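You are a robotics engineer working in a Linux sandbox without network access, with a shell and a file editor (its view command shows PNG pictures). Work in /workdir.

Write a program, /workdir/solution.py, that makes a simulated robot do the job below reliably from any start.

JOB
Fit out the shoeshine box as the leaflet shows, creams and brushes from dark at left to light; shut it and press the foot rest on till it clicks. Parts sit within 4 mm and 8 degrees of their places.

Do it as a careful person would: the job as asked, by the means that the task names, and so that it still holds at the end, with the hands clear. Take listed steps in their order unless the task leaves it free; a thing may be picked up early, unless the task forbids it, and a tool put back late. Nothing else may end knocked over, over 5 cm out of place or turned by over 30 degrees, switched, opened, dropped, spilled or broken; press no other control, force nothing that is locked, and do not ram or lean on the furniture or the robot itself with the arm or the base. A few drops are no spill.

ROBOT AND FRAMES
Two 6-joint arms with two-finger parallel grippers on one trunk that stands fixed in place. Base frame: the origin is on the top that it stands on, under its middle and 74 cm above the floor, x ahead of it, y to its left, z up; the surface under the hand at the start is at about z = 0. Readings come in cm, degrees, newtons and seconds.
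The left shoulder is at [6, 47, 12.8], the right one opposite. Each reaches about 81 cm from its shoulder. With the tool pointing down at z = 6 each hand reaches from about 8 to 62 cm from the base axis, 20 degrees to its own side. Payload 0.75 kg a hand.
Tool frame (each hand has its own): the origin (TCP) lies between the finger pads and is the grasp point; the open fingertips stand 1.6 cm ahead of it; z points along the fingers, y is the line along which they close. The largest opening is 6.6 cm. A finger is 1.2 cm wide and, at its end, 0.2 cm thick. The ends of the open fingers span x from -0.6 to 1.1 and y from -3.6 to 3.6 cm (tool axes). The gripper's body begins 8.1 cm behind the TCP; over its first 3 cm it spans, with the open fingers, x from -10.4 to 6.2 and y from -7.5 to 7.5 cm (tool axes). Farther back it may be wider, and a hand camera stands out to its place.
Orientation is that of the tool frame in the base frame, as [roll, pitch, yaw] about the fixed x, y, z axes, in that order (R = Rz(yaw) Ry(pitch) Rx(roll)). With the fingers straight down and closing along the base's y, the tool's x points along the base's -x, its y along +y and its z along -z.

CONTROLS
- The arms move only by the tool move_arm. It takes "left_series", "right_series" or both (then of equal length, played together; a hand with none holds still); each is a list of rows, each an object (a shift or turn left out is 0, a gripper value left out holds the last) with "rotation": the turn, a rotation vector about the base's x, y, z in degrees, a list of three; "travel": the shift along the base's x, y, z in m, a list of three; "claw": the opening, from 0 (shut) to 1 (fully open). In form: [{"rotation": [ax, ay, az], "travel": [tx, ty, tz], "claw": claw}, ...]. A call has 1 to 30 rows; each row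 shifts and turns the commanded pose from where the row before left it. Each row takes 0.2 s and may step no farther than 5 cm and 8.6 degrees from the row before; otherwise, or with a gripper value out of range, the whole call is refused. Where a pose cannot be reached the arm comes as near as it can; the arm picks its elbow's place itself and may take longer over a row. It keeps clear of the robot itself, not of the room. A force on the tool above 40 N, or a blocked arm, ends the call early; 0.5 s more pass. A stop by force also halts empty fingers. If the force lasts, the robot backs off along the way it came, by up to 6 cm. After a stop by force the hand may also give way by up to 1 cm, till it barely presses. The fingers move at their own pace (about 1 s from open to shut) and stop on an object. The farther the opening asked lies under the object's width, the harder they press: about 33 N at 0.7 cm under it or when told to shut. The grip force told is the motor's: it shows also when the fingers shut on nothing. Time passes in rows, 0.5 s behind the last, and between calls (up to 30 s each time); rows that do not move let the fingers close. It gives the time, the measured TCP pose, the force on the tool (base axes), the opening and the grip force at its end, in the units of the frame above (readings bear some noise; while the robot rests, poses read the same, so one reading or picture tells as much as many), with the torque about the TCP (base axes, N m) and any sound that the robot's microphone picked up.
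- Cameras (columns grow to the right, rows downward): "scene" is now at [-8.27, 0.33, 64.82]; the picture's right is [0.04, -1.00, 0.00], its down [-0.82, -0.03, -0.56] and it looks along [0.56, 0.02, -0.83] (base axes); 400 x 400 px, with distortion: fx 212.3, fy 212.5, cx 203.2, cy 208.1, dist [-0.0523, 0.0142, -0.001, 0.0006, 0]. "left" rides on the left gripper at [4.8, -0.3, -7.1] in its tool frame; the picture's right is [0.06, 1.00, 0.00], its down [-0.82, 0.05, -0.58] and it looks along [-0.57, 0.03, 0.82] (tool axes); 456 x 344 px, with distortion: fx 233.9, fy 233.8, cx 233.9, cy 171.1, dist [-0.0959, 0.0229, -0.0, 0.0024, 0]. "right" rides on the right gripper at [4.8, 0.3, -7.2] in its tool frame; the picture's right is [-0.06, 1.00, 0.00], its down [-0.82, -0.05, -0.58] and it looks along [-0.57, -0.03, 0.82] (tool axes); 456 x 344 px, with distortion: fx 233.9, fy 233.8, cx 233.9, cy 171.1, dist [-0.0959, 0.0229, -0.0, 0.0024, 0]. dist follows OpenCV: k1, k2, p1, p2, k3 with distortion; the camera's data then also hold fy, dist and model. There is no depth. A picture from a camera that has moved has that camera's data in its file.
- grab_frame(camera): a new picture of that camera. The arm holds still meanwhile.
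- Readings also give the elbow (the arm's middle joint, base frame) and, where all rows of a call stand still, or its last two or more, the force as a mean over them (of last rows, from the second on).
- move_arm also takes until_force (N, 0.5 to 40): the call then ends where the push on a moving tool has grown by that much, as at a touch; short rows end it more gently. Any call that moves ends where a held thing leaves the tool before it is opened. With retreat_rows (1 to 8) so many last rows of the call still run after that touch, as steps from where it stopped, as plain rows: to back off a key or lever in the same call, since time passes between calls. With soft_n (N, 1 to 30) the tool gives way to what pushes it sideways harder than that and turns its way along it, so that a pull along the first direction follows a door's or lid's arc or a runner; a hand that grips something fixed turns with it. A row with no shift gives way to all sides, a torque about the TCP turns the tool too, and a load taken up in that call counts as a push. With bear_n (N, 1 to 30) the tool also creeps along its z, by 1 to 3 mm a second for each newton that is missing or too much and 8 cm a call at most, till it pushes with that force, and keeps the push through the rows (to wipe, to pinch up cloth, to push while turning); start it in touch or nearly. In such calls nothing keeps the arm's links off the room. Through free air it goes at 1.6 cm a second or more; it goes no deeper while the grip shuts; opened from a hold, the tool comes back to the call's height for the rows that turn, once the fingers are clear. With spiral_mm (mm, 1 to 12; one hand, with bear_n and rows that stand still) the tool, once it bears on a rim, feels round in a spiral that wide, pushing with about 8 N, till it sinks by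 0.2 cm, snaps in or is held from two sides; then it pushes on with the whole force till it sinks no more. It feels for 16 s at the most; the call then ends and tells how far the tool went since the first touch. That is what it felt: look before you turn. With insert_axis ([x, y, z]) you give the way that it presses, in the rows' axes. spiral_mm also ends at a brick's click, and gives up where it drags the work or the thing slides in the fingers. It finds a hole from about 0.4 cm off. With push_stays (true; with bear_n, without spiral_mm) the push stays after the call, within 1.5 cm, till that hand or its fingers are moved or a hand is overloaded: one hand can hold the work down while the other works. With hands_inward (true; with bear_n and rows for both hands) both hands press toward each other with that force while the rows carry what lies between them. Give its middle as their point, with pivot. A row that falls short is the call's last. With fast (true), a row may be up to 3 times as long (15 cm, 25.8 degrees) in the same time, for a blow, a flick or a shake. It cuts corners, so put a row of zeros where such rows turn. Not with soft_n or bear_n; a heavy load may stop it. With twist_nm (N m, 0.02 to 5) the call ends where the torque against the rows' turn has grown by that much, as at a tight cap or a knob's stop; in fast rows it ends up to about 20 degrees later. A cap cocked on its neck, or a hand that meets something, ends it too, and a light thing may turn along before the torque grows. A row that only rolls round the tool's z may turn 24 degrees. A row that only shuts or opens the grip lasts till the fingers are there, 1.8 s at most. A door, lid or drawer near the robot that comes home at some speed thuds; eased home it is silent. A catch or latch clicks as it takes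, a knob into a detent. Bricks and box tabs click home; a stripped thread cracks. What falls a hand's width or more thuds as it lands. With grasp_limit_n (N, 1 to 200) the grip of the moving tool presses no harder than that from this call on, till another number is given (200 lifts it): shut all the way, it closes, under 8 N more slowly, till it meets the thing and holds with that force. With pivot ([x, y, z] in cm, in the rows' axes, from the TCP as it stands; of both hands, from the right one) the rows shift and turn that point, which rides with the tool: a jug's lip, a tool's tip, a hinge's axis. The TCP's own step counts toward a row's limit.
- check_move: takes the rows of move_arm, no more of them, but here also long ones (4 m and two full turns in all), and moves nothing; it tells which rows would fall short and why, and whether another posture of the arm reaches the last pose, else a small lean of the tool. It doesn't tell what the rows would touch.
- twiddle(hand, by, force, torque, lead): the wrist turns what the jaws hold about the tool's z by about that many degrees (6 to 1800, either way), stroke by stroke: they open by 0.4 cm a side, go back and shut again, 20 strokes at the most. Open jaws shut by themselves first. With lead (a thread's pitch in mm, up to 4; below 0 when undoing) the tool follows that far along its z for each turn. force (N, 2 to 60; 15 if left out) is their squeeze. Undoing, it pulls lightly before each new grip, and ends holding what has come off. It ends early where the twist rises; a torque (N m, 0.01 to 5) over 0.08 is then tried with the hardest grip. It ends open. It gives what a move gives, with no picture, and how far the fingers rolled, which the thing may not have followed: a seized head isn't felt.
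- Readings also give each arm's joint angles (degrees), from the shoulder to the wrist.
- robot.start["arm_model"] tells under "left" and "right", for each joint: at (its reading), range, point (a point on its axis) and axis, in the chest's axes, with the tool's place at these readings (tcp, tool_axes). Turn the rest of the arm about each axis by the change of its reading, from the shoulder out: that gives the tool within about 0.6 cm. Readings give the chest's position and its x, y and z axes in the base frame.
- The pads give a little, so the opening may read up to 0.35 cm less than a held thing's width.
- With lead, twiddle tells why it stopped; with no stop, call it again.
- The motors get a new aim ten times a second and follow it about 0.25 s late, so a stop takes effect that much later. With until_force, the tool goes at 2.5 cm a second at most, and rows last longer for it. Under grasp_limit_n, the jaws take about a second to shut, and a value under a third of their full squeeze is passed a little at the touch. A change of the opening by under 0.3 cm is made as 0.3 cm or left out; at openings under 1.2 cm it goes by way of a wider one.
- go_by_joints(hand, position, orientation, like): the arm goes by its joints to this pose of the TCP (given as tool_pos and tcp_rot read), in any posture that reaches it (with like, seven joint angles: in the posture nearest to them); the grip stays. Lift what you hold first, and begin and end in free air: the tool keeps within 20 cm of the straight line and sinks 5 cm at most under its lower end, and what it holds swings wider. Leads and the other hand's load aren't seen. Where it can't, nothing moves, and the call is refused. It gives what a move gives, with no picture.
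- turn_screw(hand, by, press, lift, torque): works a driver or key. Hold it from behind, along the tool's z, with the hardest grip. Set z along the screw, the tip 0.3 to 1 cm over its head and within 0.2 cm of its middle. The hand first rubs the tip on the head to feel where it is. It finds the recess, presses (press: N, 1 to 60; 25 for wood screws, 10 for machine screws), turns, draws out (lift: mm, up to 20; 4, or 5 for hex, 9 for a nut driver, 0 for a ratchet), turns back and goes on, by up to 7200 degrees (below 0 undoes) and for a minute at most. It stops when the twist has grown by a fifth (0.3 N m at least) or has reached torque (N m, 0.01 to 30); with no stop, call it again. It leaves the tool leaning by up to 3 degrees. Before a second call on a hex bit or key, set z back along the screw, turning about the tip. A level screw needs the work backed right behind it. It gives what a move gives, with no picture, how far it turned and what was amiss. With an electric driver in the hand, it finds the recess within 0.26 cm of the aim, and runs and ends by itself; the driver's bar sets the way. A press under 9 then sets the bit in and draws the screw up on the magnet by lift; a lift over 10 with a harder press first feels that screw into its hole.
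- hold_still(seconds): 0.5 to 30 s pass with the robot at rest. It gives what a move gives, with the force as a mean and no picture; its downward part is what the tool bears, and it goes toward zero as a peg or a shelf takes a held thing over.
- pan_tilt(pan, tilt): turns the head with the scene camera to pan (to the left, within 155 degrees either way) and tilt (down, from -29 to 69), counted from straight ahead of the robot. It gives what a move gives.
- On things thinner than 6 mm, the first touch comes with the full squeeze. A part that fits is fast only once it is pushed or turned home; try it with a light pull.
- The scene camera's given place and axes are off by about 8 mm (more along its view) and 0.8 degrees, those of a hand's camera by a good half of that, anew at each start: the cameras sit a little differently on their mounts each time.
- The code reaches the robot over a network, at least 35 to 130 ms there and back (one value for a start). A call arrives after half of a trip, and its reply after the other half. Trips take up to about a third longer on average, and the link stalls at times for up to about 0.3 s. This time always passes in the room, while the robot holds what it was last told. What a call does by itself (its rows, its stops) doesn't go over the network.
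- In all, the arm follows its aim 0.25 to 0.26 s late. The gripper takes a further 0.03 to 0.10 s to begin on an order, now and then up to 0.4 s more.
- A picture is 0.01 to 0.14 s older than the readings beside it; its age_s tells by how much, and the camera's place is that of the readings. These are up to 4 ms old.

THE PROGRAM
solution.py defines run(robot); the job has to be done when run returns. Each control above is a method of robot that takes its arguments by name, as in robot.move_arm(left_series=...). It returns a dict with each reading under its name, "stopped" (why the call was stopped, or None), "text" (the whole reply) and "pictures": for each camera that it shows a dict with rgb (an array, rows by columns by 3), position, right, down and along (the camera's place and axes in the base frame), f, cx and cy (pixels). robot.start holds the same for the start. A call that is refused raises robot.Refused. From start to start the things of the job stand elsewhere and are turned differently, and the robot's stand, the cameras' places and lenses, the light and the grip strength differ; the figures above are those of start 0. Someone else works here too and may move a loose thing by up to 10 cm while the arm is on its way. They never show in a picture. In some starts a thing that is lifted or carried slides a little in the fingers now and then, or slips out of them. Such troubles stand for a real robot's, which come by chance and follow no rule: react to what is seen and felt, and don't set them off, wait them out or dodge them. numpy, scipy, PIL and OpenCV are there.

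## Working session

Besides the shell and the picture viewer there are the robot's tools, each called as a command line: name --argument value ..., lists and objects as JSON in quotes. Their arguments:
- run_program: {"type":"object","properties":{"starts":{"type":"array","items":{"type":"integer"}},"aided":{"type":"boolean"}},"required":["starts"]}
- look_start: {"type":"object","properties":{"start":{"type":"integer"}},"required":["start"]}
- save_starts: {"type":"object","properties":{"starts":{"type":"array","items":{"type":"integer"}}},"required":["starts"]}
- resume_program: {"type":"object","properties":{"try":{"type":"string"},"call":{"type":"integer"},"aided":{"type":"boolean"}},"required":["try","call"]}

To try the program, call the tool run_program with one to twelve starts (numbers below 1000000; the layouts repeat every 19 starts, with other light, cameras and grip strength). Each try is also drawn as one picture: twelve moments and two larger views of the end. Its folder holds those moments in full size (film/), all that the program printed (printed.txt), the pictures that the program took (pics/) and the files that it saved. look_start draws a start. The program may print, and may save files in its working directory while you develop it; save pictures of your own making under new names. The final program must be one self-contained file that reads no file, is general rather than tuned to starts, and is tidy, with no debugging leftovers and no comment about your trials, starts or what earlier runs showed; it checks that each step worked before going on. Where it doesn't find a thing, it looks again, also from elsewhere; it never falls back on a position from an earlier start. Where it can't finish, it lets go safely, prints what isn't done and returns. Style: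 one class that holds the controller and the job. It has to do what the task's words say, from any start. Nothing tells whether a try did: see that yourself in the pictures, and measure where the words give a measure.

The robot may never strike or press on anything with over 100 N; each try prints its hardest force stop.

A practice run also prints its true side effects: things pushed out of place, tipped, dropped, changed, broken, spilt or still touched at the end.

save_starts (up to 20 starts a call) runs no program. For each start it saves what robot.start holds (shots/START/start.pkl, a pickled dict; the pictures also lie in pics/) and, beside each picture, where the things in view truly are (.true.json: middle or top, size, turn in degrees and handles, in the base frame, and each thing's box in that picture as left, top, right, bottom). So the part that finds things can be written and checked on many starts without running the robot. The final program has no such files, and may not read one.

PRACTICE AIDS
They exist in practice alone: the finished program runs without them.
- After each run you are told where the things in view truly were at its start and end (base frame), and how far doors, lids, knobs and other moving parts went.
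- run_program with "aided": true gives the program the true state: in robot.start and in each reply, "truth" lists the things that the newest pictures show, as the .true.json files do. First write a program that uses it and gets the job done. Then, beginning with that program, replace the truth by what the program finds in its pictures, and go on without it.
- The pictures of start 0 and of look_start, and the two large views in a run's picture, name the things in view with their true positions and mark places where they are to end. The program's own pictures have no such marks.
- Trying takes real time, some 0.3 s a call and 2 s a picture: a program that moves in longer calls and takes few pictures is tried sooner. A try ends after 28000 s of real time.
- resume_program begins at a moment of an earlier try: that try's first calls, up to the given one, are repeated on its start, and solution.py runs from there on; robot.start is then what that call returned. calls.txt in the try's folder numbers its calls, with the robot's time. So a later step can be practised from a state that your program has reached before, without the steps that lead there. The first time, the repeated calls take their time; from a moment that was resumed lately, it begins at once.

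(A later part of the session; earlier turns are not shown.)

run_program --starts '[76,77,10,500,508,536,66,68,71,501,502,503]' --aided true

```text
start 76: the program ran to its end; ended at 51 s after 22 calls; force stops 0; side effects: none; picture: runs/030_start76/film.png
truly, at the start (base frame, cm): long divider middle [63.0, -1.0, 2.9], turned 90.0 degrees; short divider middle [39.0, 21.0, 2.9], turned 90.0 degrees; short divider middle [39.0, 26.0, 2.9], turned 90.0 degrees; short divider middle [39.0, 31.0, 2.9], turned 90.0 degrees; black shoe cream middle [49.0, 30.5, 3.5], turned 90.0 degrees; brown shoe cream middle [49.0, 38.5, 3.5], turned 90.0 degrees; white shoe cream middle [49.0, 22.5, 3.5], turned 90.0 degrees; black shine brush middle [63.2, 37.5, 2.6], turned 90.0 degrees; cream shine brush middle [56.0, 37.5, 2.6], turned 90.0 degrees; round dauber middle [56.5, 21.0, 5.5], turned 90.0 degrees; round dauber middle [56.5, 27.0, 5.5], turned 90.0 degrees; shoe horn middle [39.0, 39.0, 6.2], turned 90.0 degrees; shoeshine lid middle [50.5, -29.8, 3.7], turned 180.0 degrees; foot rest middle [63.3, 23.1, 2.3], turned 90.0 degrees; shoeshine box leaflet middle [19.7, 5.7, 13.3], turned 84.0 degrees; shoeshine box middle [47.0, -0.2, 4.6], turned 90.0 degrees
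truly, at the end (base frame, cm): long divider middle [63.0, -1.0, 2.9], turned 90.0 degrees; short divider middle [39.0, 21.0, 2.9], turned 90.0 degrees; short divider middle [39.0, 26.0, 2.9], turned 90.0 degrees; short divider middle [39.0, 31.0, 2.9], turned 90.0 degrees; black shoe cream middle [49.0, 30.5, 3.5], turned 90.0 degrees; brown shoe cream middle [49.0, 38.5, 3.5], turned 90.0 degrees; white shoe cream middle [49.0, 22.5, 3.5], turned 90.0 degrees; black shine brush middle [63.2, 37.5, 2.6], turned 90.0 degrees; cream shine brush middle [56.0, 37.5, 2.6], turned 90.0 degrees; round dauber middle [56.5, 21.0, 5.5], turned 90.0 degrees; round dauber middle [56.5, 27.0, 5.5], turned 90.0 degrees; shoe horn middle [39.0, 39.0, 6.2], turned 90.0 degrees; shoeshine lid middle [50.5, -29.8, 3.7], turned 180.0 degrees; foot rest middle [63.3, 23.1, 2.3], turned 90.0 degrees; yellow t-shirt middle [32.6, -56.4, 3.2], its own corners (two of the hem, then the upper outer ends) [[41.4, -55.6, 0.2], [34.1, -56.9, 0.1], [28.1, -46.6, 0.1], [38.5, -64.0, 0.1]], the middle of its top edge [23.9, -54.1, 0.2], 22% lying open

start 77: the program ran to its end; ended at 60 s after 25 calls; force stops 0; side effects: none; picture: runs/030_start77/film.png
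truly, at the start (base frame, cm): long divider middle [63.0, -1.0, 2.9], turned 90.0 degrees; short divider middle [39.0, 21.0, 2.9], turned 90.0 degrees; short divider middle [39.0, 26.0, 2.9], turned 90.0 degrees; short divider middle [39.0, 31.0, 2.9], turned 90.0 degrees; black shoe cream middle [49.0, 30.5, 3.5], turned 90.0 degrees; brown shoe cream middle [49.0, 38.5, 3.5], turned 90.0 degrees; white shoe cream middle [49.0, 22.5, 3.5], turned 90.0 degrees; black shine brush middle [63.2, 37.5, 2.6], turned 90.0 degrees; cream shine brush middle [56.0, 37.5, 2.6], turned 90.0 degrees; round dauber middle [56.5, 21.0, 5.5], turned 90.0 degrees; round dauber middle [56.5, 27.0, 5.5], turned 90.0 degrees; shoe horn middle [39.0, 39.0, 6.2], turned 90.0 degrees; shoeshine lid middle [50.5, -29.8, 3.7], turned 180.0 degrees; foot rest middle [63.3, 23.1, 2.3], turned 90.0 degrees; shoeshine box middle [47.0, -0.2, 4.6], turned 90.0 degrees; shoeshine box leaflet middle [19.6, 9.7, 13.3], turned 87.0 degrees
truly, at the end (base frame, cm): long divider middle [63.0, -1.0, 2.9], turned 90.0 degrees; short divider middle [39.0, 21.0, 2.9], turned 90.0 degrees; short divider middle [39.0, 26.0, 2.9], turned 90.0 degrees; short divider middle [39.0, 31.0, 2.9], turned 90.0 degrees; black shoe cream middle [49.0, 30.5, 3.5], turned 90.0 degrees; brown shoe cream middle [49.0, 38.5, 3.5], turned 90.0 degrees; white shoe cream middle [49.0, 22.5, 3.5], turned 90.0 degrees; black shine brush middle [63.2, 37.5, 2.6], turned 90.0 degrees; cream shine brush middle [56.0, 37.5, 2.6], turned 90.0 degrees; round dauber middle [56.5, 21.0, 5.5], turned 90.0 degrees; round dauber middle [56.5, 27.0, 5.5], turned 90.0 degrees; shoe horn middle [39.0, 39.0, 6.2], turned 90.0 degrees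; shoeshine lid middle [50.5, -29.8, 3.7], turned 180.0 degrees; foot rest middle [63.3, 23.1, 2.3], turned 90.0 degrees; shoeshine box leaflet middle [19.6, 9.7, 13.3], turned 87.0 degrees; shoeshine box middle [47.0, -0.2, 4.6], turned 90.0 degrees

start 10: the program ran to its end; ended at 61 s after 24 calls; force stops 0; side effects: none; picture: runs/030_start10/film.png
truly, at the start (base frame, cm): long divider middle [63.0, -1.0, 2.9], turned 90.0 degrees; short divider middle [39.0, 21.0, 2.9], turned 90.0 degrees; short divider middle [39.0, 26.0, 2.9], turned 90.0 degrees; short divider middle [39.0, 31.0, 2.9], turned 90.0 degrees; black shoe cream middle [49.0, 30.5, 3.5], turned 90.0 degrees; brown shoe cream middle [49.0, 38.5, 3.5], turned 90.0 degrees; white shoe cream middle [49.0, 22.5, 3.5], turned 90.0 degrees; black shine brush middle [63.2, 37.5, 2.6], turned 90.0 degrees; cream shine brush middle [56.0, 37.5, 2.6], turned 90.0 degrees; round dauber middle [56.5, 21.0, 5.5], turned 90.0 degrees; round dauber middle [56.5, 27.0, 5.5], turned 90.0 degrees; shoe horn middle [39.0, 39.0, 6.2], turned 90.0 degrees; shoeshine lid middle [50.5, -29.8, 3.7], turned 180.0 degrees; foot rest middle [63.3, 23.1, 2.3], turned 90.0 degrees; shoeshine box leaflet middle [18.6, 2.8, 13.3], turned 88.0 degrees; shoeshine box middle [47.0, -0.2, 4.6], turned 90.0 degrees
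truly, at the end (base frame, cm): long divider middle [63.0, -1.0, 2.9], turned 90.0 degrees; short divider middle [39.0, 21.0, 2.9], turned 90.0 degrees; short divider middle [39.0, 26.0, 2.9], turned 90.0 degrees; short divider middle [39.0, 31.0, 2.9], turned 90.0 degrees; black shoe cream middle [49.0, 30.5, 3.5], turned 90.0 degrees; brown shoe cream middle [49.0, 38.5, 3.5], turned 90.0 degrees; white shoe cream middle [49.0, 22.5, 3.5], turned 90.0 degrees; black shine brush middle [63.2, 37.5, 2.6], turned 90.0 degrees; cream shine brush middle [56.0, 37.5, 2.6], turned 90.0 degrees; round dauber middle [56.5, 21.0, 5.5], turned 90.0 degrees; round dauber middle [56.5, 27.0, 5.5], turned 90.0 degrees; shoe horn middle [39.0, 39.0, 6.2], turned 90.0 degrees; shoeshine lid middle [50.5, -29.8, 3.7], turned 180.0 degrees; foot rest middle [63.3, 23.1, 2.3], turned 90.0 degrees; yellow t-shirt middle [32.6, -56.4, 3.2], its own corners (two of the hem, then the upper outer ends) [[41.4, -55.6, 0.2], [34.1, -56.9, 0.1], [28.1, -46.6, 0.1], [38.5, -64.0, 0.1]], the middle of its top edge [23.9, -54.1, 0.2], 22% lying open

start 500: the program ran to its end; ended at 58 s after 23 calls; force stops 0; side effects: none; picture: runs/030_start500/film.png
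truly, at the start (base frame, cm): long divider middle [63.0, -1.0, 2.9], turned 90.0 degrees; short divider middle [39.0, 21.0, 2.9], turned 90.0 degrees; short divider middle [39.0, 26.0, 2.9], turned 90.0 degrees; short divider middle [39.0, 31.0, 2.9], turned 90.0 degrees; black shoe cream middle [49.0, 30.5, 3.5], turned 90.0 degrees; brown shoe cream middle [49.0, 38.5, 3.5], turned 90.0 degrees; white shoe cream middle [49.0, 22.5, 3.5], turned 90.0 degrees; black shine brush middle [63.2, 37.5, 2.6], turned 90.0 degrees; cream shine brush middle [56.0, 37.5, 2.6], turned 90.0 degrees; round dauber middle [56.5, 21.0, 5.5], turned 90.0 degrees; round dauber middle [56.5, 27.0, 5.5], turned 90.0 degrees; shoe horn middle [39.0, 39.0, 6.2], turned 90.0 degrees; shoeshine lid middle [50.5, -29.8, 3.7], turned 180.0 degrees; foot rest middle [63.3, 23.1, 2.3], turned 90.0 degrees; shoeshine box leaflet middle [19.2, 3.2, 13.3], turned 94.0 degrees; shoeshine box middle [47.0, -0.2, 4.6], turned 90.0 degrees
truly, at the end (base frame, cm): long divider middle [63.0, -1.0, 2.9], turned 90.0 degrees; short divider middle [39.0, 21.0, 2.9], turned 90.0 degrees; short divider middle [39.0, 26.0, 2.9], turned 90.0 degrees; short divider middle [39.0, 31.0, 2.9], turned 90.0 degrees; black shoe cream middle [49.0, 30.5, 3.5], turned 90.0 degrees; brown shoe cream middle [49.0, 38.5, 3.5], turned 90.0 degrees; white shoe cream middle [49.0, 22.5, 3.5], turned 90.0 degrees; black shine brush middle [63.2, 37.5, 2.6], turned 90.0 degrees; cream shine brush middle [56.0, 37.5, 2.6], turned 90.0 degrees; round dauber middle [56.5, 21.0, 5.5], turned 90.0 degrees; round dauber middle [56.5, 27.0, 5.5], turned 90.0 degrees; shoe horn middle [39.0, 39.0, 6.2], turned 90.0 degrees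; shoeshine lid middle [50.5, -29.8, 3.7], turned 180.0 degrees; foot rest middle [63.3, 23.1, 2.3], turned 90.0 degrees; yellow t-shirt middle [32.6, -56.4, 3.2], its own corners (two of the hem, then the upper outer ends) [[41.4, -55.6, 0.2], [34.1, -56.9, 0.1], [28.1, -46.6, 0.1], [38.5, -64.0, 0.1]], the middle of its top edge [23.9, -54.1, 0.2], 22% lying open; shoeshine box leaflet middle [19.2, 3.2, 13.3], turned 94.0 degrees

start 508: the program ran to its end; ended at 82 s after 30 calls; force stops 0; side effects: none; picture: runs/030_start508/film.png
truly, at the start (base frame, cm): long divider middle [63.0, -1.0, 2.9], turned 90.0 degrees; short divider middle [39.0, 21.0, 2.9], turned 90.0 degrees; short divider middle [39.0, 26.0, 2.9], turned 90.0 degrees; short divider middle [39.0, 31.0, 2.9], turned 90.0 degrees; black shoe cream middle [49.0, 30.5, 3.5], turned 90.0 degrees; brown shoe cream middle [49.0, 38.5, 3.5], turned 90.0 degrees; white shoe cream middle [49.0, 22.5, 3.5], turned 90.0 degrees; black shine brush middle [63.2, 37.5, 2.6], turned 90.0 degrees; cream shine brush middle [56.0, 37.5, 2.6], turned 90.0 degrees; round dauber middle [56.5, 21.0, 5.5], turned 90.0 degrees; round dauber middle [56.5, 27.0, 5.5], turned 90.0 degrees; shoe horn middle [39.0, 39.0, 6.2], turned 90.0 degrees; shoeshine lid middle [50.5, -29.8, 3.7], turned 180.0 degrees; foot rest middle [63.3, 23.1, 2.3], turned 90.0 degrees; shoeshine box leaflet middle [20.3, 1.9, 13.3], turned 86.0 degrees; shoeshine box middle [47.0, -0.2, 4.6], turned 90.0 degrees
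truly, at the end (base frame, cm): long divider middle [63.0, -1.0, 2.9], turned 90.0 degrees; short divider middle [39.0, 21.0, 2.9], turned 90.0 degrees; short divider middle [39.0, 26.0, 2.9], turned 90.0 degrees; short divider middle [39.0, 31.0, 2.9], turned 90.0 degrees; black shoe cream middle [49.0, 30.5, 3.5], turned 90.0 degrees; brown shoe cream middle [49.0, 38.5, 3.5], turned 90.0 degrees; white shoe cream middle [49.0, 22.5, 3.5], turned 90.0 degrees; black shine brush middle [63.2, 37.5, 2.6], turned 90.0 degrees; cream shine brush middle [56.0, 37.5, 2.6], turned 90.0 degrees; round dauber middle [56.5, 21.0, 5.5], turned 90.0 degrees; round dauber middle [56.5, 27.0, 5.5], turned 90.0 degrees; shoe horn middle [39.0, 39.0, 6.2], turned 90.0 degrees; shoeshine lid middle [50.5, -29.8, 3.7], turned 180.0 degrees; foot rest middle [63.3, 23.1, 2.3], turned 90.0 degrees; shoeshine box middle [47.0, -0.2, 4.6], turned 90.0 degrees; blue work board middle [50.5, 4.0, 1.6], turned 90.0 degrees

start 536: the program ran to its end; ended at 84 s after 31 calls; force stops 0; side effects: none; picture: runs/030_start536/film.png
truly, at the start (base frame, cm): long divider middle [63.0, -1.0, 2.9], turned 90.0 degrees; short divider middle [39.0, 21.0, 2.9], turned 90.0 degrees; short divider middle [39.0, 26.0, 2.9], turned 90.0 degrees; short divider middle [39.0, 31.0, 2.9], turned 90.0 degrees; black shoe cream middle [49.0, 30.5, 3.5], turned 90.0 degrees; brown shoe cream middle [49.0, 38.5, 3.5], turned 90.0 degrees; white shoe cream middle [49.0, 22.5, 3.5], turned 90.0 degrees; black shine brush middle [63.2, 37.5, 2.6], turned 90.0 degrees; cream shine brush middle [56.0, 37.5, 2.6], turned 90.0 degrees; round dauber middle [56.5, 21.0, 5.5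], turned 90.0 degrees; round dauber middle [56.5, 27.0, 5.5], turned 90.0 degrees; shoe horn middle [39.0, 39.0, 6.2], turned 90.0 degrees; shoeshine lid middle [50.5, -29.8, 3.7], turned 180.0 degrees; foot rest middle [63.3, 23.1, 2.3], turned 90.0 degrees; shoeshine box leaflet middle [18.6, 9.5, 13.3], turned 91.0 degrees; shoeshine box middle [47.0, -0.2, 4.6], turned 90.0 degrees
truly, at the end (base frame, cm): long divider middle [63.0, -1.0, 2.9], turned 90.0 degrees; short divider middle [39.0, 21.0, 2.9], turned 90.0 degrees; short divider middle [39.0, 26.0, 2.9], turned 90.0 degrees; short divider middle [39.0, 31.0, 2.9], turned 90.0 degrees; black shoe cream middle [49.0, 30.5, 3.5], turned 90.0 degrees; brown shoe cream middle [49.0, 38.5, 3.5], turned 90.0 degrees; white shoe cream middle [49.0, 22.5, 3.5], turned 90.0 degrees; black shine brush middle [63.2, 37.5, 2.6], turned 90.0 degrees; cream shine brush middle [56.0, 37.5, 2.6], turned 90.0 degrees; round dauber middle [56.5, 21.0, 5.5], turned 90.0 degrees; round dauber middle [56.5, 27.0, 5.5], turned 90.0 degrees; shoe horn middle [39.0, 39.0, 6.2], turned 90.0 degrees; shoeshine lid middle [50.5, -29.8, 3.7], turned 180.0 degrees; foot rest middle [63.3, 23.1, 2.3], turned 90.0 degrees; shoeshine box leaflet middle [18.6, 9.5, 13.3], turned 91.0 degrees; shoeshine box middle [47.0, -0.2, 4.6], turned 90.0 degrees
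Setback: the pictures do not agree on: box

start 66: the program ran to its end; ended at 77 s after 31 calls; force stops 0; side effects: none; picture: runs/030_start66/film.png
truly, at the start (base frame, cm): long divider middle [63.0, -1.0, 2.9], turned 90.0 degrees; short divider middle [39.0, 21.0, 2.9], turned 90.0 degrees; short divider middle [39.0, 26.0, 2.9], turned 90.0 degrees; short divider middle [39.0, 31.0, 2.9], turned 90.0 degrees; black shoe cream middle [49.0, 30.5, 3.5], turned 90.0 degrees; brown shoe cream middle [49.0, 38.5, 3.5], turned 90.0 degrees; white shoe cream middle [49.0, 22.5, 3.5], turned 90.0 degrees; black shine brush middle [63.2, 37.5, 2.6], turned 90.0 degrees; cream shine brush middle [56.0, 37.5, 2.6], turned 90.0 degrees; round dauber middle [56.5, 21.0, 5.5], turned 90.0 degrees; round dauber middle [56.5, 27.0, 5.5], turned 90.0 degrees; shoe horn middle [39.0, 39.0, 6.2], turned 90.0 degrees; shoeshine lid middle [50.5, -29.8, 3.7], turned 180.0 degrees; foot rest middle [63.3, 23.1, 2.3], turned 90.0 degrees; shoeshine box leaflet middle [16.7, 3.8, 13.3], turned 87.0 degrees; shoeshine box middle [47.0, -0.2, 4.6], turned 90.0 degrees
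truly, at the end (base frame, cm): long divider middle [63.0, -1.0, 2.9], turned 90.0 degrees; short divider middle [39.0, 21.0, 2.9], turned 90.0 degrees; short divider middle [39.0, 26.0, 2.9], turned 90.0 degrees; short divider middle [39.0, 31.0, 2.9], turned 90.0 degrees; black shoe cream middle [49.0, 30.5, 3.5], turned 90.0 degrees; brown shoe cream middle [49.0, 38.5, 3.5], turned 90.0 degrees; white shoe cream middle [49.0, 22.5, 3.5], turned 90.0 degrees; black shine brush middle [63.2, 37.5, 2.6], turned 90.0 degrees; cream shine brush middle [56.0, 37.5, 2.6], turned 90.0 degrees; round dauber middle [56.5, 21.0, 5.5], turned 90.0 degrees; round dauber middle [56.5, 27.0, 5.5], turned 90.0 degrees; shoe horn middle [39.0, 39.0, 6.2], turned 90.0 degrees; shoeshine lid middle [50.5, -29.8, 3.7], turned 180.0 degrees; foot rest middle [63.3, 23.1, 2.3], turned 90.0 degrees; yellow t-shirt middle [32.6, -56.4, 3.2], its own corners (two of the hem, then the upper outer ends) [[41.4, -55.6, 0.2], [34.1, -56.9, 0.1], [28.1, -46.6, 0.1], [38.5, -64.0, 0.1]], the middle of its top edge [23.9, -54.1, 0.2], 22% lying open

start 68: the program ran to its end; ended at 76 s after 30 calls; force stops 0; side effects: none; picture: runs/030_start68/film.png
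truly, at the start (base frame, cm): long divider middle [63.0, -1.0, 2.9], turned 90.0 degrees; short divider middle [39.0, 21.0, 2.9], turned 90.0 degrees; short divider middle [39.0, 26.0, 2.9], turned 90.0 degrees; short divider middle [39.0, 31.0, 2.9], turned 90.0 degrees; black shoe cream middle [49.0, 30.5, 3.5], turned 90.0 degrees; brown shoe cream middle [49.0, 38.5, 3.5], turned 90.0 degrees; white shoe cream middle [49.0, 22.5, 3.5], turned 90.0 degrees; black shine brush middle [63.2, 37.5, 2.6], turned 90.0 degrees; cream shine brush middle [56.0, 37.5, 2.6], turned 90.0 degrees; round dauber middle [56.5, 21.0, 5.5], turned 90.0 degrees; round dauber middle [56.5, 27.0, 5.5], turned 90.0 degrees; shoe horn middle [39.0, 39.0, 6.2], turned 90.0 degrees; shoeshine lid middle [50.5, -29.8, 3.7], turned 180.0 degrees; foot rest middle [63.3, 23.1, 2.3], turned 90.0 degrees; shoeshine box leaflet middle [21.3, 5.2, 13.3], turned 87.0 degrees; shoeshine box middle [47.0, -0.2, 4.6], turned 90.0 degrees
truly, at the end (base frame, cm): long divider middle [63.0, -1.0, 2.9], turned 90.0 degrees; short divider middle [39.0, 21.0, 2.9], turned 90.0 degrees; short divider middle [39.0, 26.0, 2.9], turned 90.0 degrees; short divider middle [39.0, 31.0, 2.9], turned 90.0 degrees; black shoe cream middle [49.0, 30.5, 3.5], turned 90.0 degrees; brown shoe cream middle [49.0, 38.5, 3.5], turned 90.0 degrees; white shoe cream middle [49.0, 22.5, 3.5], turned 90.0 degrees; black shine brush middle [63.2, 37.5, 2.6], turned 90.0 degrees; cream shine brush middle [56.0, 37.5, 2.6], turned 90.0 degrees; round dauber middle [56.5, 21.0, 5.5], turned 90.0 degrees; round dauber middle [56.5, 27.0, 5.5], turned 90.0 degrees; shoe horn middle [39.0, 39.0, 6.2], turned 90.0 degrees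; shoeshine lid middle [50.5, -29.8, 3.7], turned 180.0 degrees; foot rest middle [63.3, 23.1, 2.3], turned 90.0 degrees; shoeshine box leaflet middle [21.3, 5.2, 13.3], turned 87.0 degrees; shoeshine box middle [47.0, -0.2, 4.6], turned 90.0 degrees
Setback: the pictures do not agree on: box

start 71: the program ran to its end; ended at 60 s after 23 calls; force stops 0; side effects: none; picture: runs/030_start71/film.png
truly, at the start (base frame, cm): long divider middle [63.0, -1.0, 2.9], turned 90.0 degrees; short divider middle [39.0, 21.0, 2.9], turned 90.0 degrees; short divider middle [39.0, 26.0, 2.9], turned 90.0 degrees; short divider middle [39.0, 31.0, 2.9], turned 90.0 degrees; black shoe cream middle [49.0, 30.5, 3.5], turned 90.0 degrees; brown shoe cream middle [49.0, 38.5, 3.5], turned 90.0 degrees; white shoe cream middle [49.0, 22.5, 3.5], turned 90.0 degrees; black shine brush middle [63.2, 37.5, 2.6], turned 90.0 degrees; cream shine brush middle [56.0, 37.5, 2.6], turned 90.0 degrees; round dauber middle [56.5, 21.0, 5.5], turned 90.0 degrees; round dauber middle [56.5, 27.0, 5.5], turned 90.0 degrees; shoe horn middle [39.0, 39.0, 6.2], turned 90.0 degrees; shoeshine lid middle [50.5, -29.8, 3.7], turned 180.0 degrees; foot rest middle [63.3, 23.1, 2.3], turned 90.0 degrees; shoeshine box leaflet middle [20.3, 1.9, 13.3], turned 86.0 degrees; shoeshine box middle [47.0, -0.2, 4.6], turned 90.0 degrees
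truly, at the end (base frame, cm): long divider middle [63.0, -1.0, 2.9], turned 90.0 degrees; short divider middle [39.0, 21.0, 2.9], turned 90.0 degrees; short divider middle [39.0, 26.0, 2.9], turned 90.0 degrees; short divider middle [39.0, 31.0, 2.9], turned 90.0 degrees; black shoe cream middle [49.0, 30.5, 3.5], turned 90.0 degrees; brown shoe cream middle [49.0, 38.5, 3.5], turned 90.0 degrees; white shoe cream middle [49.0, 22.5, 3.5], turned 90.0 degrees; black shine brush middle [63.2, 37.5, 2.6], turned 90.0 degrees; cream shine brush middle [56.0, 37.5, 2.6], turned 90.0 degrees; round dauber middle [56.5, 21.0, 5.5], turned 90.0 degrees; round dauber middle [56.5, 27.0, 5.5], turned 90.0 degrees; shoe horn middle [39.0, 39.0, 6.2], turned 90.0 degrees; shoeshine lid middle [50.5, -29.8, 3.7], turned 180.0 degrees; foot rest middle [63.3, 23.1, 2.3], turned 90.0 degrees; yellow t-shirt middle [32.6, -56.4, 3.2], its own corners (two of the hem, then the upper outer ends) [[41.4, -55.6, 0.2], [34.1, -56.9, 0.1], [28.1, -46.6, 0.1], [38.5, -64.0, 0.1]], the middle of its top edge [23.9, -54.1, 0.2], 22% lying open; shoeshine box leaflet middle [20.3, 1.9, 13.3], turned 86.0 degrees

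start 501: the program ran to its end; ended at 72 s after 28 calls; force stops 0; side effects: none; picture: runs/030_start501/film.png
truly, at the start (base frame, cm): long divider middle [63.0, -1.0, 2.9], turned 90.0 degrees; short divider middle [39.0, 21.0, 2.9], turned 90.0 degrees; short divider middle [39.0, 26.0, 2.9], turned 90.0 degrees; short divider middle [39.0, 31.0, 2.9], turned 90.0 degrees; black shoe cream middle [49.0, 30.5, 3.5], turned 90.0 degrees; brown shoe cream middle [49.0, 38.5, 3.5], turned 90.0 degrees; white shoe cream middle [49.0, 22.5, 3.5], turned 90.0 degrees; black shine brush middle [63.2, 37.5, 2.6], turned 90.0 degrees; cream shine brush middle [56.0, 37.5, 2.6], turned 90.0 degrees; round dauber middle [56.5, 21.0, 5.5], turned 90.0 degrees; round dauber middle [56.5, 27.0, 5.5], turned 90.0 degrees; shoe horn middle [39.0, 39.0, 6.2], turned 90.0 degrees; shoeshine lid middle [50.5, -29.8, 3.7], turned 180.0 degrees; foot rest middle [63.3, 23.1, 2.3], turned 90.0 degrees; shoeshine box leaflet middle [20.3, 9.5, 13.3], turned 87.0 degrees; shoeshine box middle [47.0, -0.2, 4.6], turned 90.0 degrees
truly, at the end (base frame, cm): long divider middle [63.0, -1.0, 2.9], turned 90.0 degrees; short divider middle [39.0, 21.0, 2.9], turned 90.0 degrees; short divider middle [39.0, 26.0, 2.9], turned 90.0 degrees; short divider middle [39.0, 31.0, 2.9], turned 90.0 degrees; black shoe cream middle [49.0, 30.5, 3.5], turned 90.0 degrees; brown shoe cream middle [49.0, 38.5, 3.5], turned 90.0 degrees; white shoe cream middle [49.0, 22.5, 3.5], turned 90.0 degrees; black shine brush middle [63.2, 37.5, 2.6], turned 90.0 degrees; cream shine brush middle [56.0, 37.5, 2.6], turned 90.0 degrees; round dauber middle [56.5, 21.0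, 5.5], turned 90.0 degrees; round dauber middle [56.5, 27.0, 5.5], turned 90.0 degrees; shoe horn middle [39.0, 39.0, 6.2], turned 90.0 degrees; shoeshine lid middle [50.5, -29.8, 3.7], turned 180.0 degrees; foot rest middle [63.3, 23.1, 2.3], turned 90.0 degrees; yellow t-shirt middle [32.6, -56.4, 3.2], its own corners (two of the hem, then the upper outer ends) [[41.4, -55.6, 0.2], [34.1, -56.9, 0.1], [28.1, -46.6, 0.1], [38.5, -64.0, 0.1]], the middle of its top edge [23.9, -54.1, 0.2], 22% lying open

start 502: the program ran to its end; ended at 55 s after 22 calls; force stops 0; side effects: none; picture: runs/030_start502/film.png
truly, at the start (base frame, cm): long divider middle [63.0, -1.0, 2.9], turned 90.0 degrees; short divider middle [39.0, 21.0, 2.9], turned 90.0 degrees; short divider middle [39.0, 26.0, 2.9], turned 90.0 degrees; short divider middle [39.0, 31.0, 2.9], turned 90.0 degrees; black shoe cream middle [49.0, 30.5, 3.5], turned 90.0 degrees; brown shoe cream middle [49.0, 38.5, 3.5], turned 90.0 degrees; white shoe cream middle [49.0, 22.5, 3.5], turned 90.0 degrees; black shine brush middle [63.2, 37.5, 2.6], turned 90.0 degrees; cream shine brush middle [56.0, 37.5, 2.6], turned 90.0 degrees; round dauber middle [56.5, 21.0, 5.5], turned 90.0 degrees; round dauber middle [56.5, 27.0, 5.5], turned 90.0 degrees; shoe horn middle [39.0, 39.0, 6.2], turned 90.0 degrees; shoeshine lid middle [50.5, -29.8, 3.7], turned 180.0 degrees; foot rest middle [63.3, 23.2, 2.3], turned 90.0 degrees; shoeshine box leaflet middle [20.9, 13.5, 13.3], turned 92.0 degrees; shoeshine box middle [47.0, -0.2, 4.6], turned 90.0 degrees
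truly, at the end (base frame, cm): long divider middle [63.0, -1.0, 2.9], turned 90.0 degrees; short divider middle [39.0, 21.0, 2.9], turned 90.0 degrees; short divider middle [39.0, 26.0, 2.9], turned 90.0 degrees; short divider middle [39.0, 31.0, 2.9], turned 90.0 degrees; black shoe cream middle [49.0, 30.5, 3.5], turned 90.0 degrees; brown shoe cream middle [49.0, 38.5, 3.5], turned 90.0 degrees; white shoe cream middle [49.0, 22.5, 3.5], turned 90.0 degrees; black shine brush middle [63.2, 37.5, 2.6], turned 90.0 degrees; cream shine brush middle [56.0, 37.5, 2.6], turned 90.0 degrees; round dauber middle [56.5, 21.0, 5.5], turned 90.0 degrees; round dauber middle [56.5, 27.0, 5.5], turned 90.0 degrees; shoe horn middle [39.0, 39.0, 6.2], turned 90.0 degrees; shoeshine lid middle [50.5, -29.8, 3.7], turned 180.0 degrees; foot rest middle [63.3, 23.2, 2.3], turned 90.0 degrees; blue work board middle [50.5, 4.0, 1.6], turned 90.0 degrees; shoeshine box middle [47.0, -0.2, 4.6], turned 90.0 degrees

start 503: the program ran to its end; ended at 111 s after 40 calls; force stops 0; side effects: none; picture: runs/030_start503/film.png
truly, at the start (base frame, cm): long divider middle [63.0, -1.0, 2.9], turned 90.0 degrees; short divider middle [39.0, 21.0, 2.9], turned 90.0 degrees; short divider middle [39.0, 26.0, 2.9], turned 90.0 degrees; short divider middle [39.0, 31.0, 2.9], turned 90.0 degrees; black shoe cream middle [49.0, 30.5, 3.5], turned 90.0 degrees; brown shoe cream middle [49.0, 38.5, 3.5], turned 90.0 degrees; white shoe cream middle [49.0, 22.5, 3.5], turned 90.0 degrees; black shine brush middle [63.2, 37.5, 2.6], turned 90.0 degrees; cream shine brush middle [56.0, 37.5, 2.6], turned 90.0 degrees; round dauber middle [56.5, 21.0, 5.5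], turned 90.0 degrees; round dauber middle [56.5, 27.0, 5.5], turned 90.0 degrees; shoe horn middle [39.0, 39.0, 6.2], turned 90.0 degrees; shoeshine lid middle [50.5, -29.8, 3.7], turned 180.0 degrees; foot rest middle [63.3, 23.1, 2.3], turned 90.0 degrees; shoeshine box leaflet middle [16.7, 3.8, 13.3], turned 87.0 degrees; shoeshine box middle [47.0, -0.2, 4.6], turned 90.0 degrees
truly, at the end (base frame, cm): long divider middle [63.0, -1.0, 2.9], turned 90.0 degrees; short divider middle [39.0, 21.0, 2.9], turned 90.0 degrees; short divider middle [39.0, 26.0, 2.9], turned 90.0 degrees; short divider middle [39.0, 31.0, 2.9], turned 90.0 degrees; black shoe cream middle [49.0, 30.5, 3.5], turned 90.0 degrees; brown shoe cream middle [49.0, 38.5, 3.5], turned 90.0 degrees; white shoe cream middle [49.0, 22.5, 3.5], turned 90.0 degrees; black shine brush middle [63.2, 37.5, 2.6], turned 90.0 degrees; cream shine brush middle [56.0, 37.5, 2.6], turned 90.0 degrees; round dauber middle [56.5, 21.0, 5.5], turned 90.0 degrees; round dauber middle [56.5, 27.0, 5.5], turned 90.0 degrees; shoe horn middle [39.0, 39.0, 6.2], turned 90.0 degrees; shoeshine lid middle [50.5, -29.8, 3.7], turned 180.0 degrees; foot rest middle [63.3, 23.1, 2.3], turned 90.0 degrees; shoeshine box leaflet middle [16.7, 3.8, 13.3], turned 87.0 degrees; shoeshine box middle [47.0, -0.2, 4.6], turned 90.0 degrees
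Setback: the pictures do not agree on: board, box
```

```bash
cd /workdir && cat build.sh && ls src dev runs | head -120 && wc -l src/*.py
```

```text
#!/bin/bash
# build.sh [dev 'CKPT=None;LAST=13;SKIP=()']
cd /workdir; cat src/[a-y]_*.py > solution.py
if [ "$1" = dev ]; then echo "CKPT=None;RECOVER=False;LAST=13;SKIP=();DROPS=();EXP=None;$2" >> solution.py; cat src/z_dev.py >> solution.py; fi
python3 -m py_compile solution.py && wc -l solution.py
dev:
V.txt
_all.py
b1.py
c1.py
c2.py
c3.py
d1.py
d2.py
d3.py
dry.py
dry1.py
e1.py
e13a.py
e13b.py
e13c.py
e13d.py
ed.py
exp1.py
exp2.py
exp_head.py
f1.py
f2.py
f3.py
f4.py
f5.py
g1.py
g2.py
g3.pkl
g3.py
head.py
j1.py
kin.py
l1.py
l2.py
l3.py
lf1.py
lf2.py
lib.py
m1.py
m2.py
m3.py
mc.py
mont.py
o1.txt
p1.py
p2.py
p3.py
plot.py
pv.py
q1.py
q2.py
q3.py
q4.py
q5.py
q6.py
q7.py
q8.py
rect.py
rp.py
s1.py
s2.py
s3.py
s4.py
s5.py
sh.py
src_ctx10
src_ctx12
src_ctx13
src_ctx4
src_ctx5
src_ctx6
src_ctx7
src_ctx8
src_ctx9
sum.py
t1.py
t2.py
t20.py
t21.py
t22.py
t23.py
t3.py
t4.py
t5.py
t6.py
t7.py
v1.py
v2.py
v3.py
v4.py
view.py
vis.py
w1.py
w2.py
x1.py
x2.py
x3.py
x4.py
z1.py
zoom.py

runs:
002_start1
003_start0
004_start0
005_start0
006_start0
007_start0
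008_start0
008_start1
008_start2
009_start0
009_start1
009_start2
010_start3
010_start4
011_start2
011_start5
012_start0
   129 src/a_geo.py
   260 src/b_model.py
   230 src/c_vision.py
   270 src/d_find.py
   248 src/e_plan.py
   478 src/f_job.py
   197 src/g_move.py
   562 src/h_skill.py
   121 src/z_dev.py
  2495 total
```

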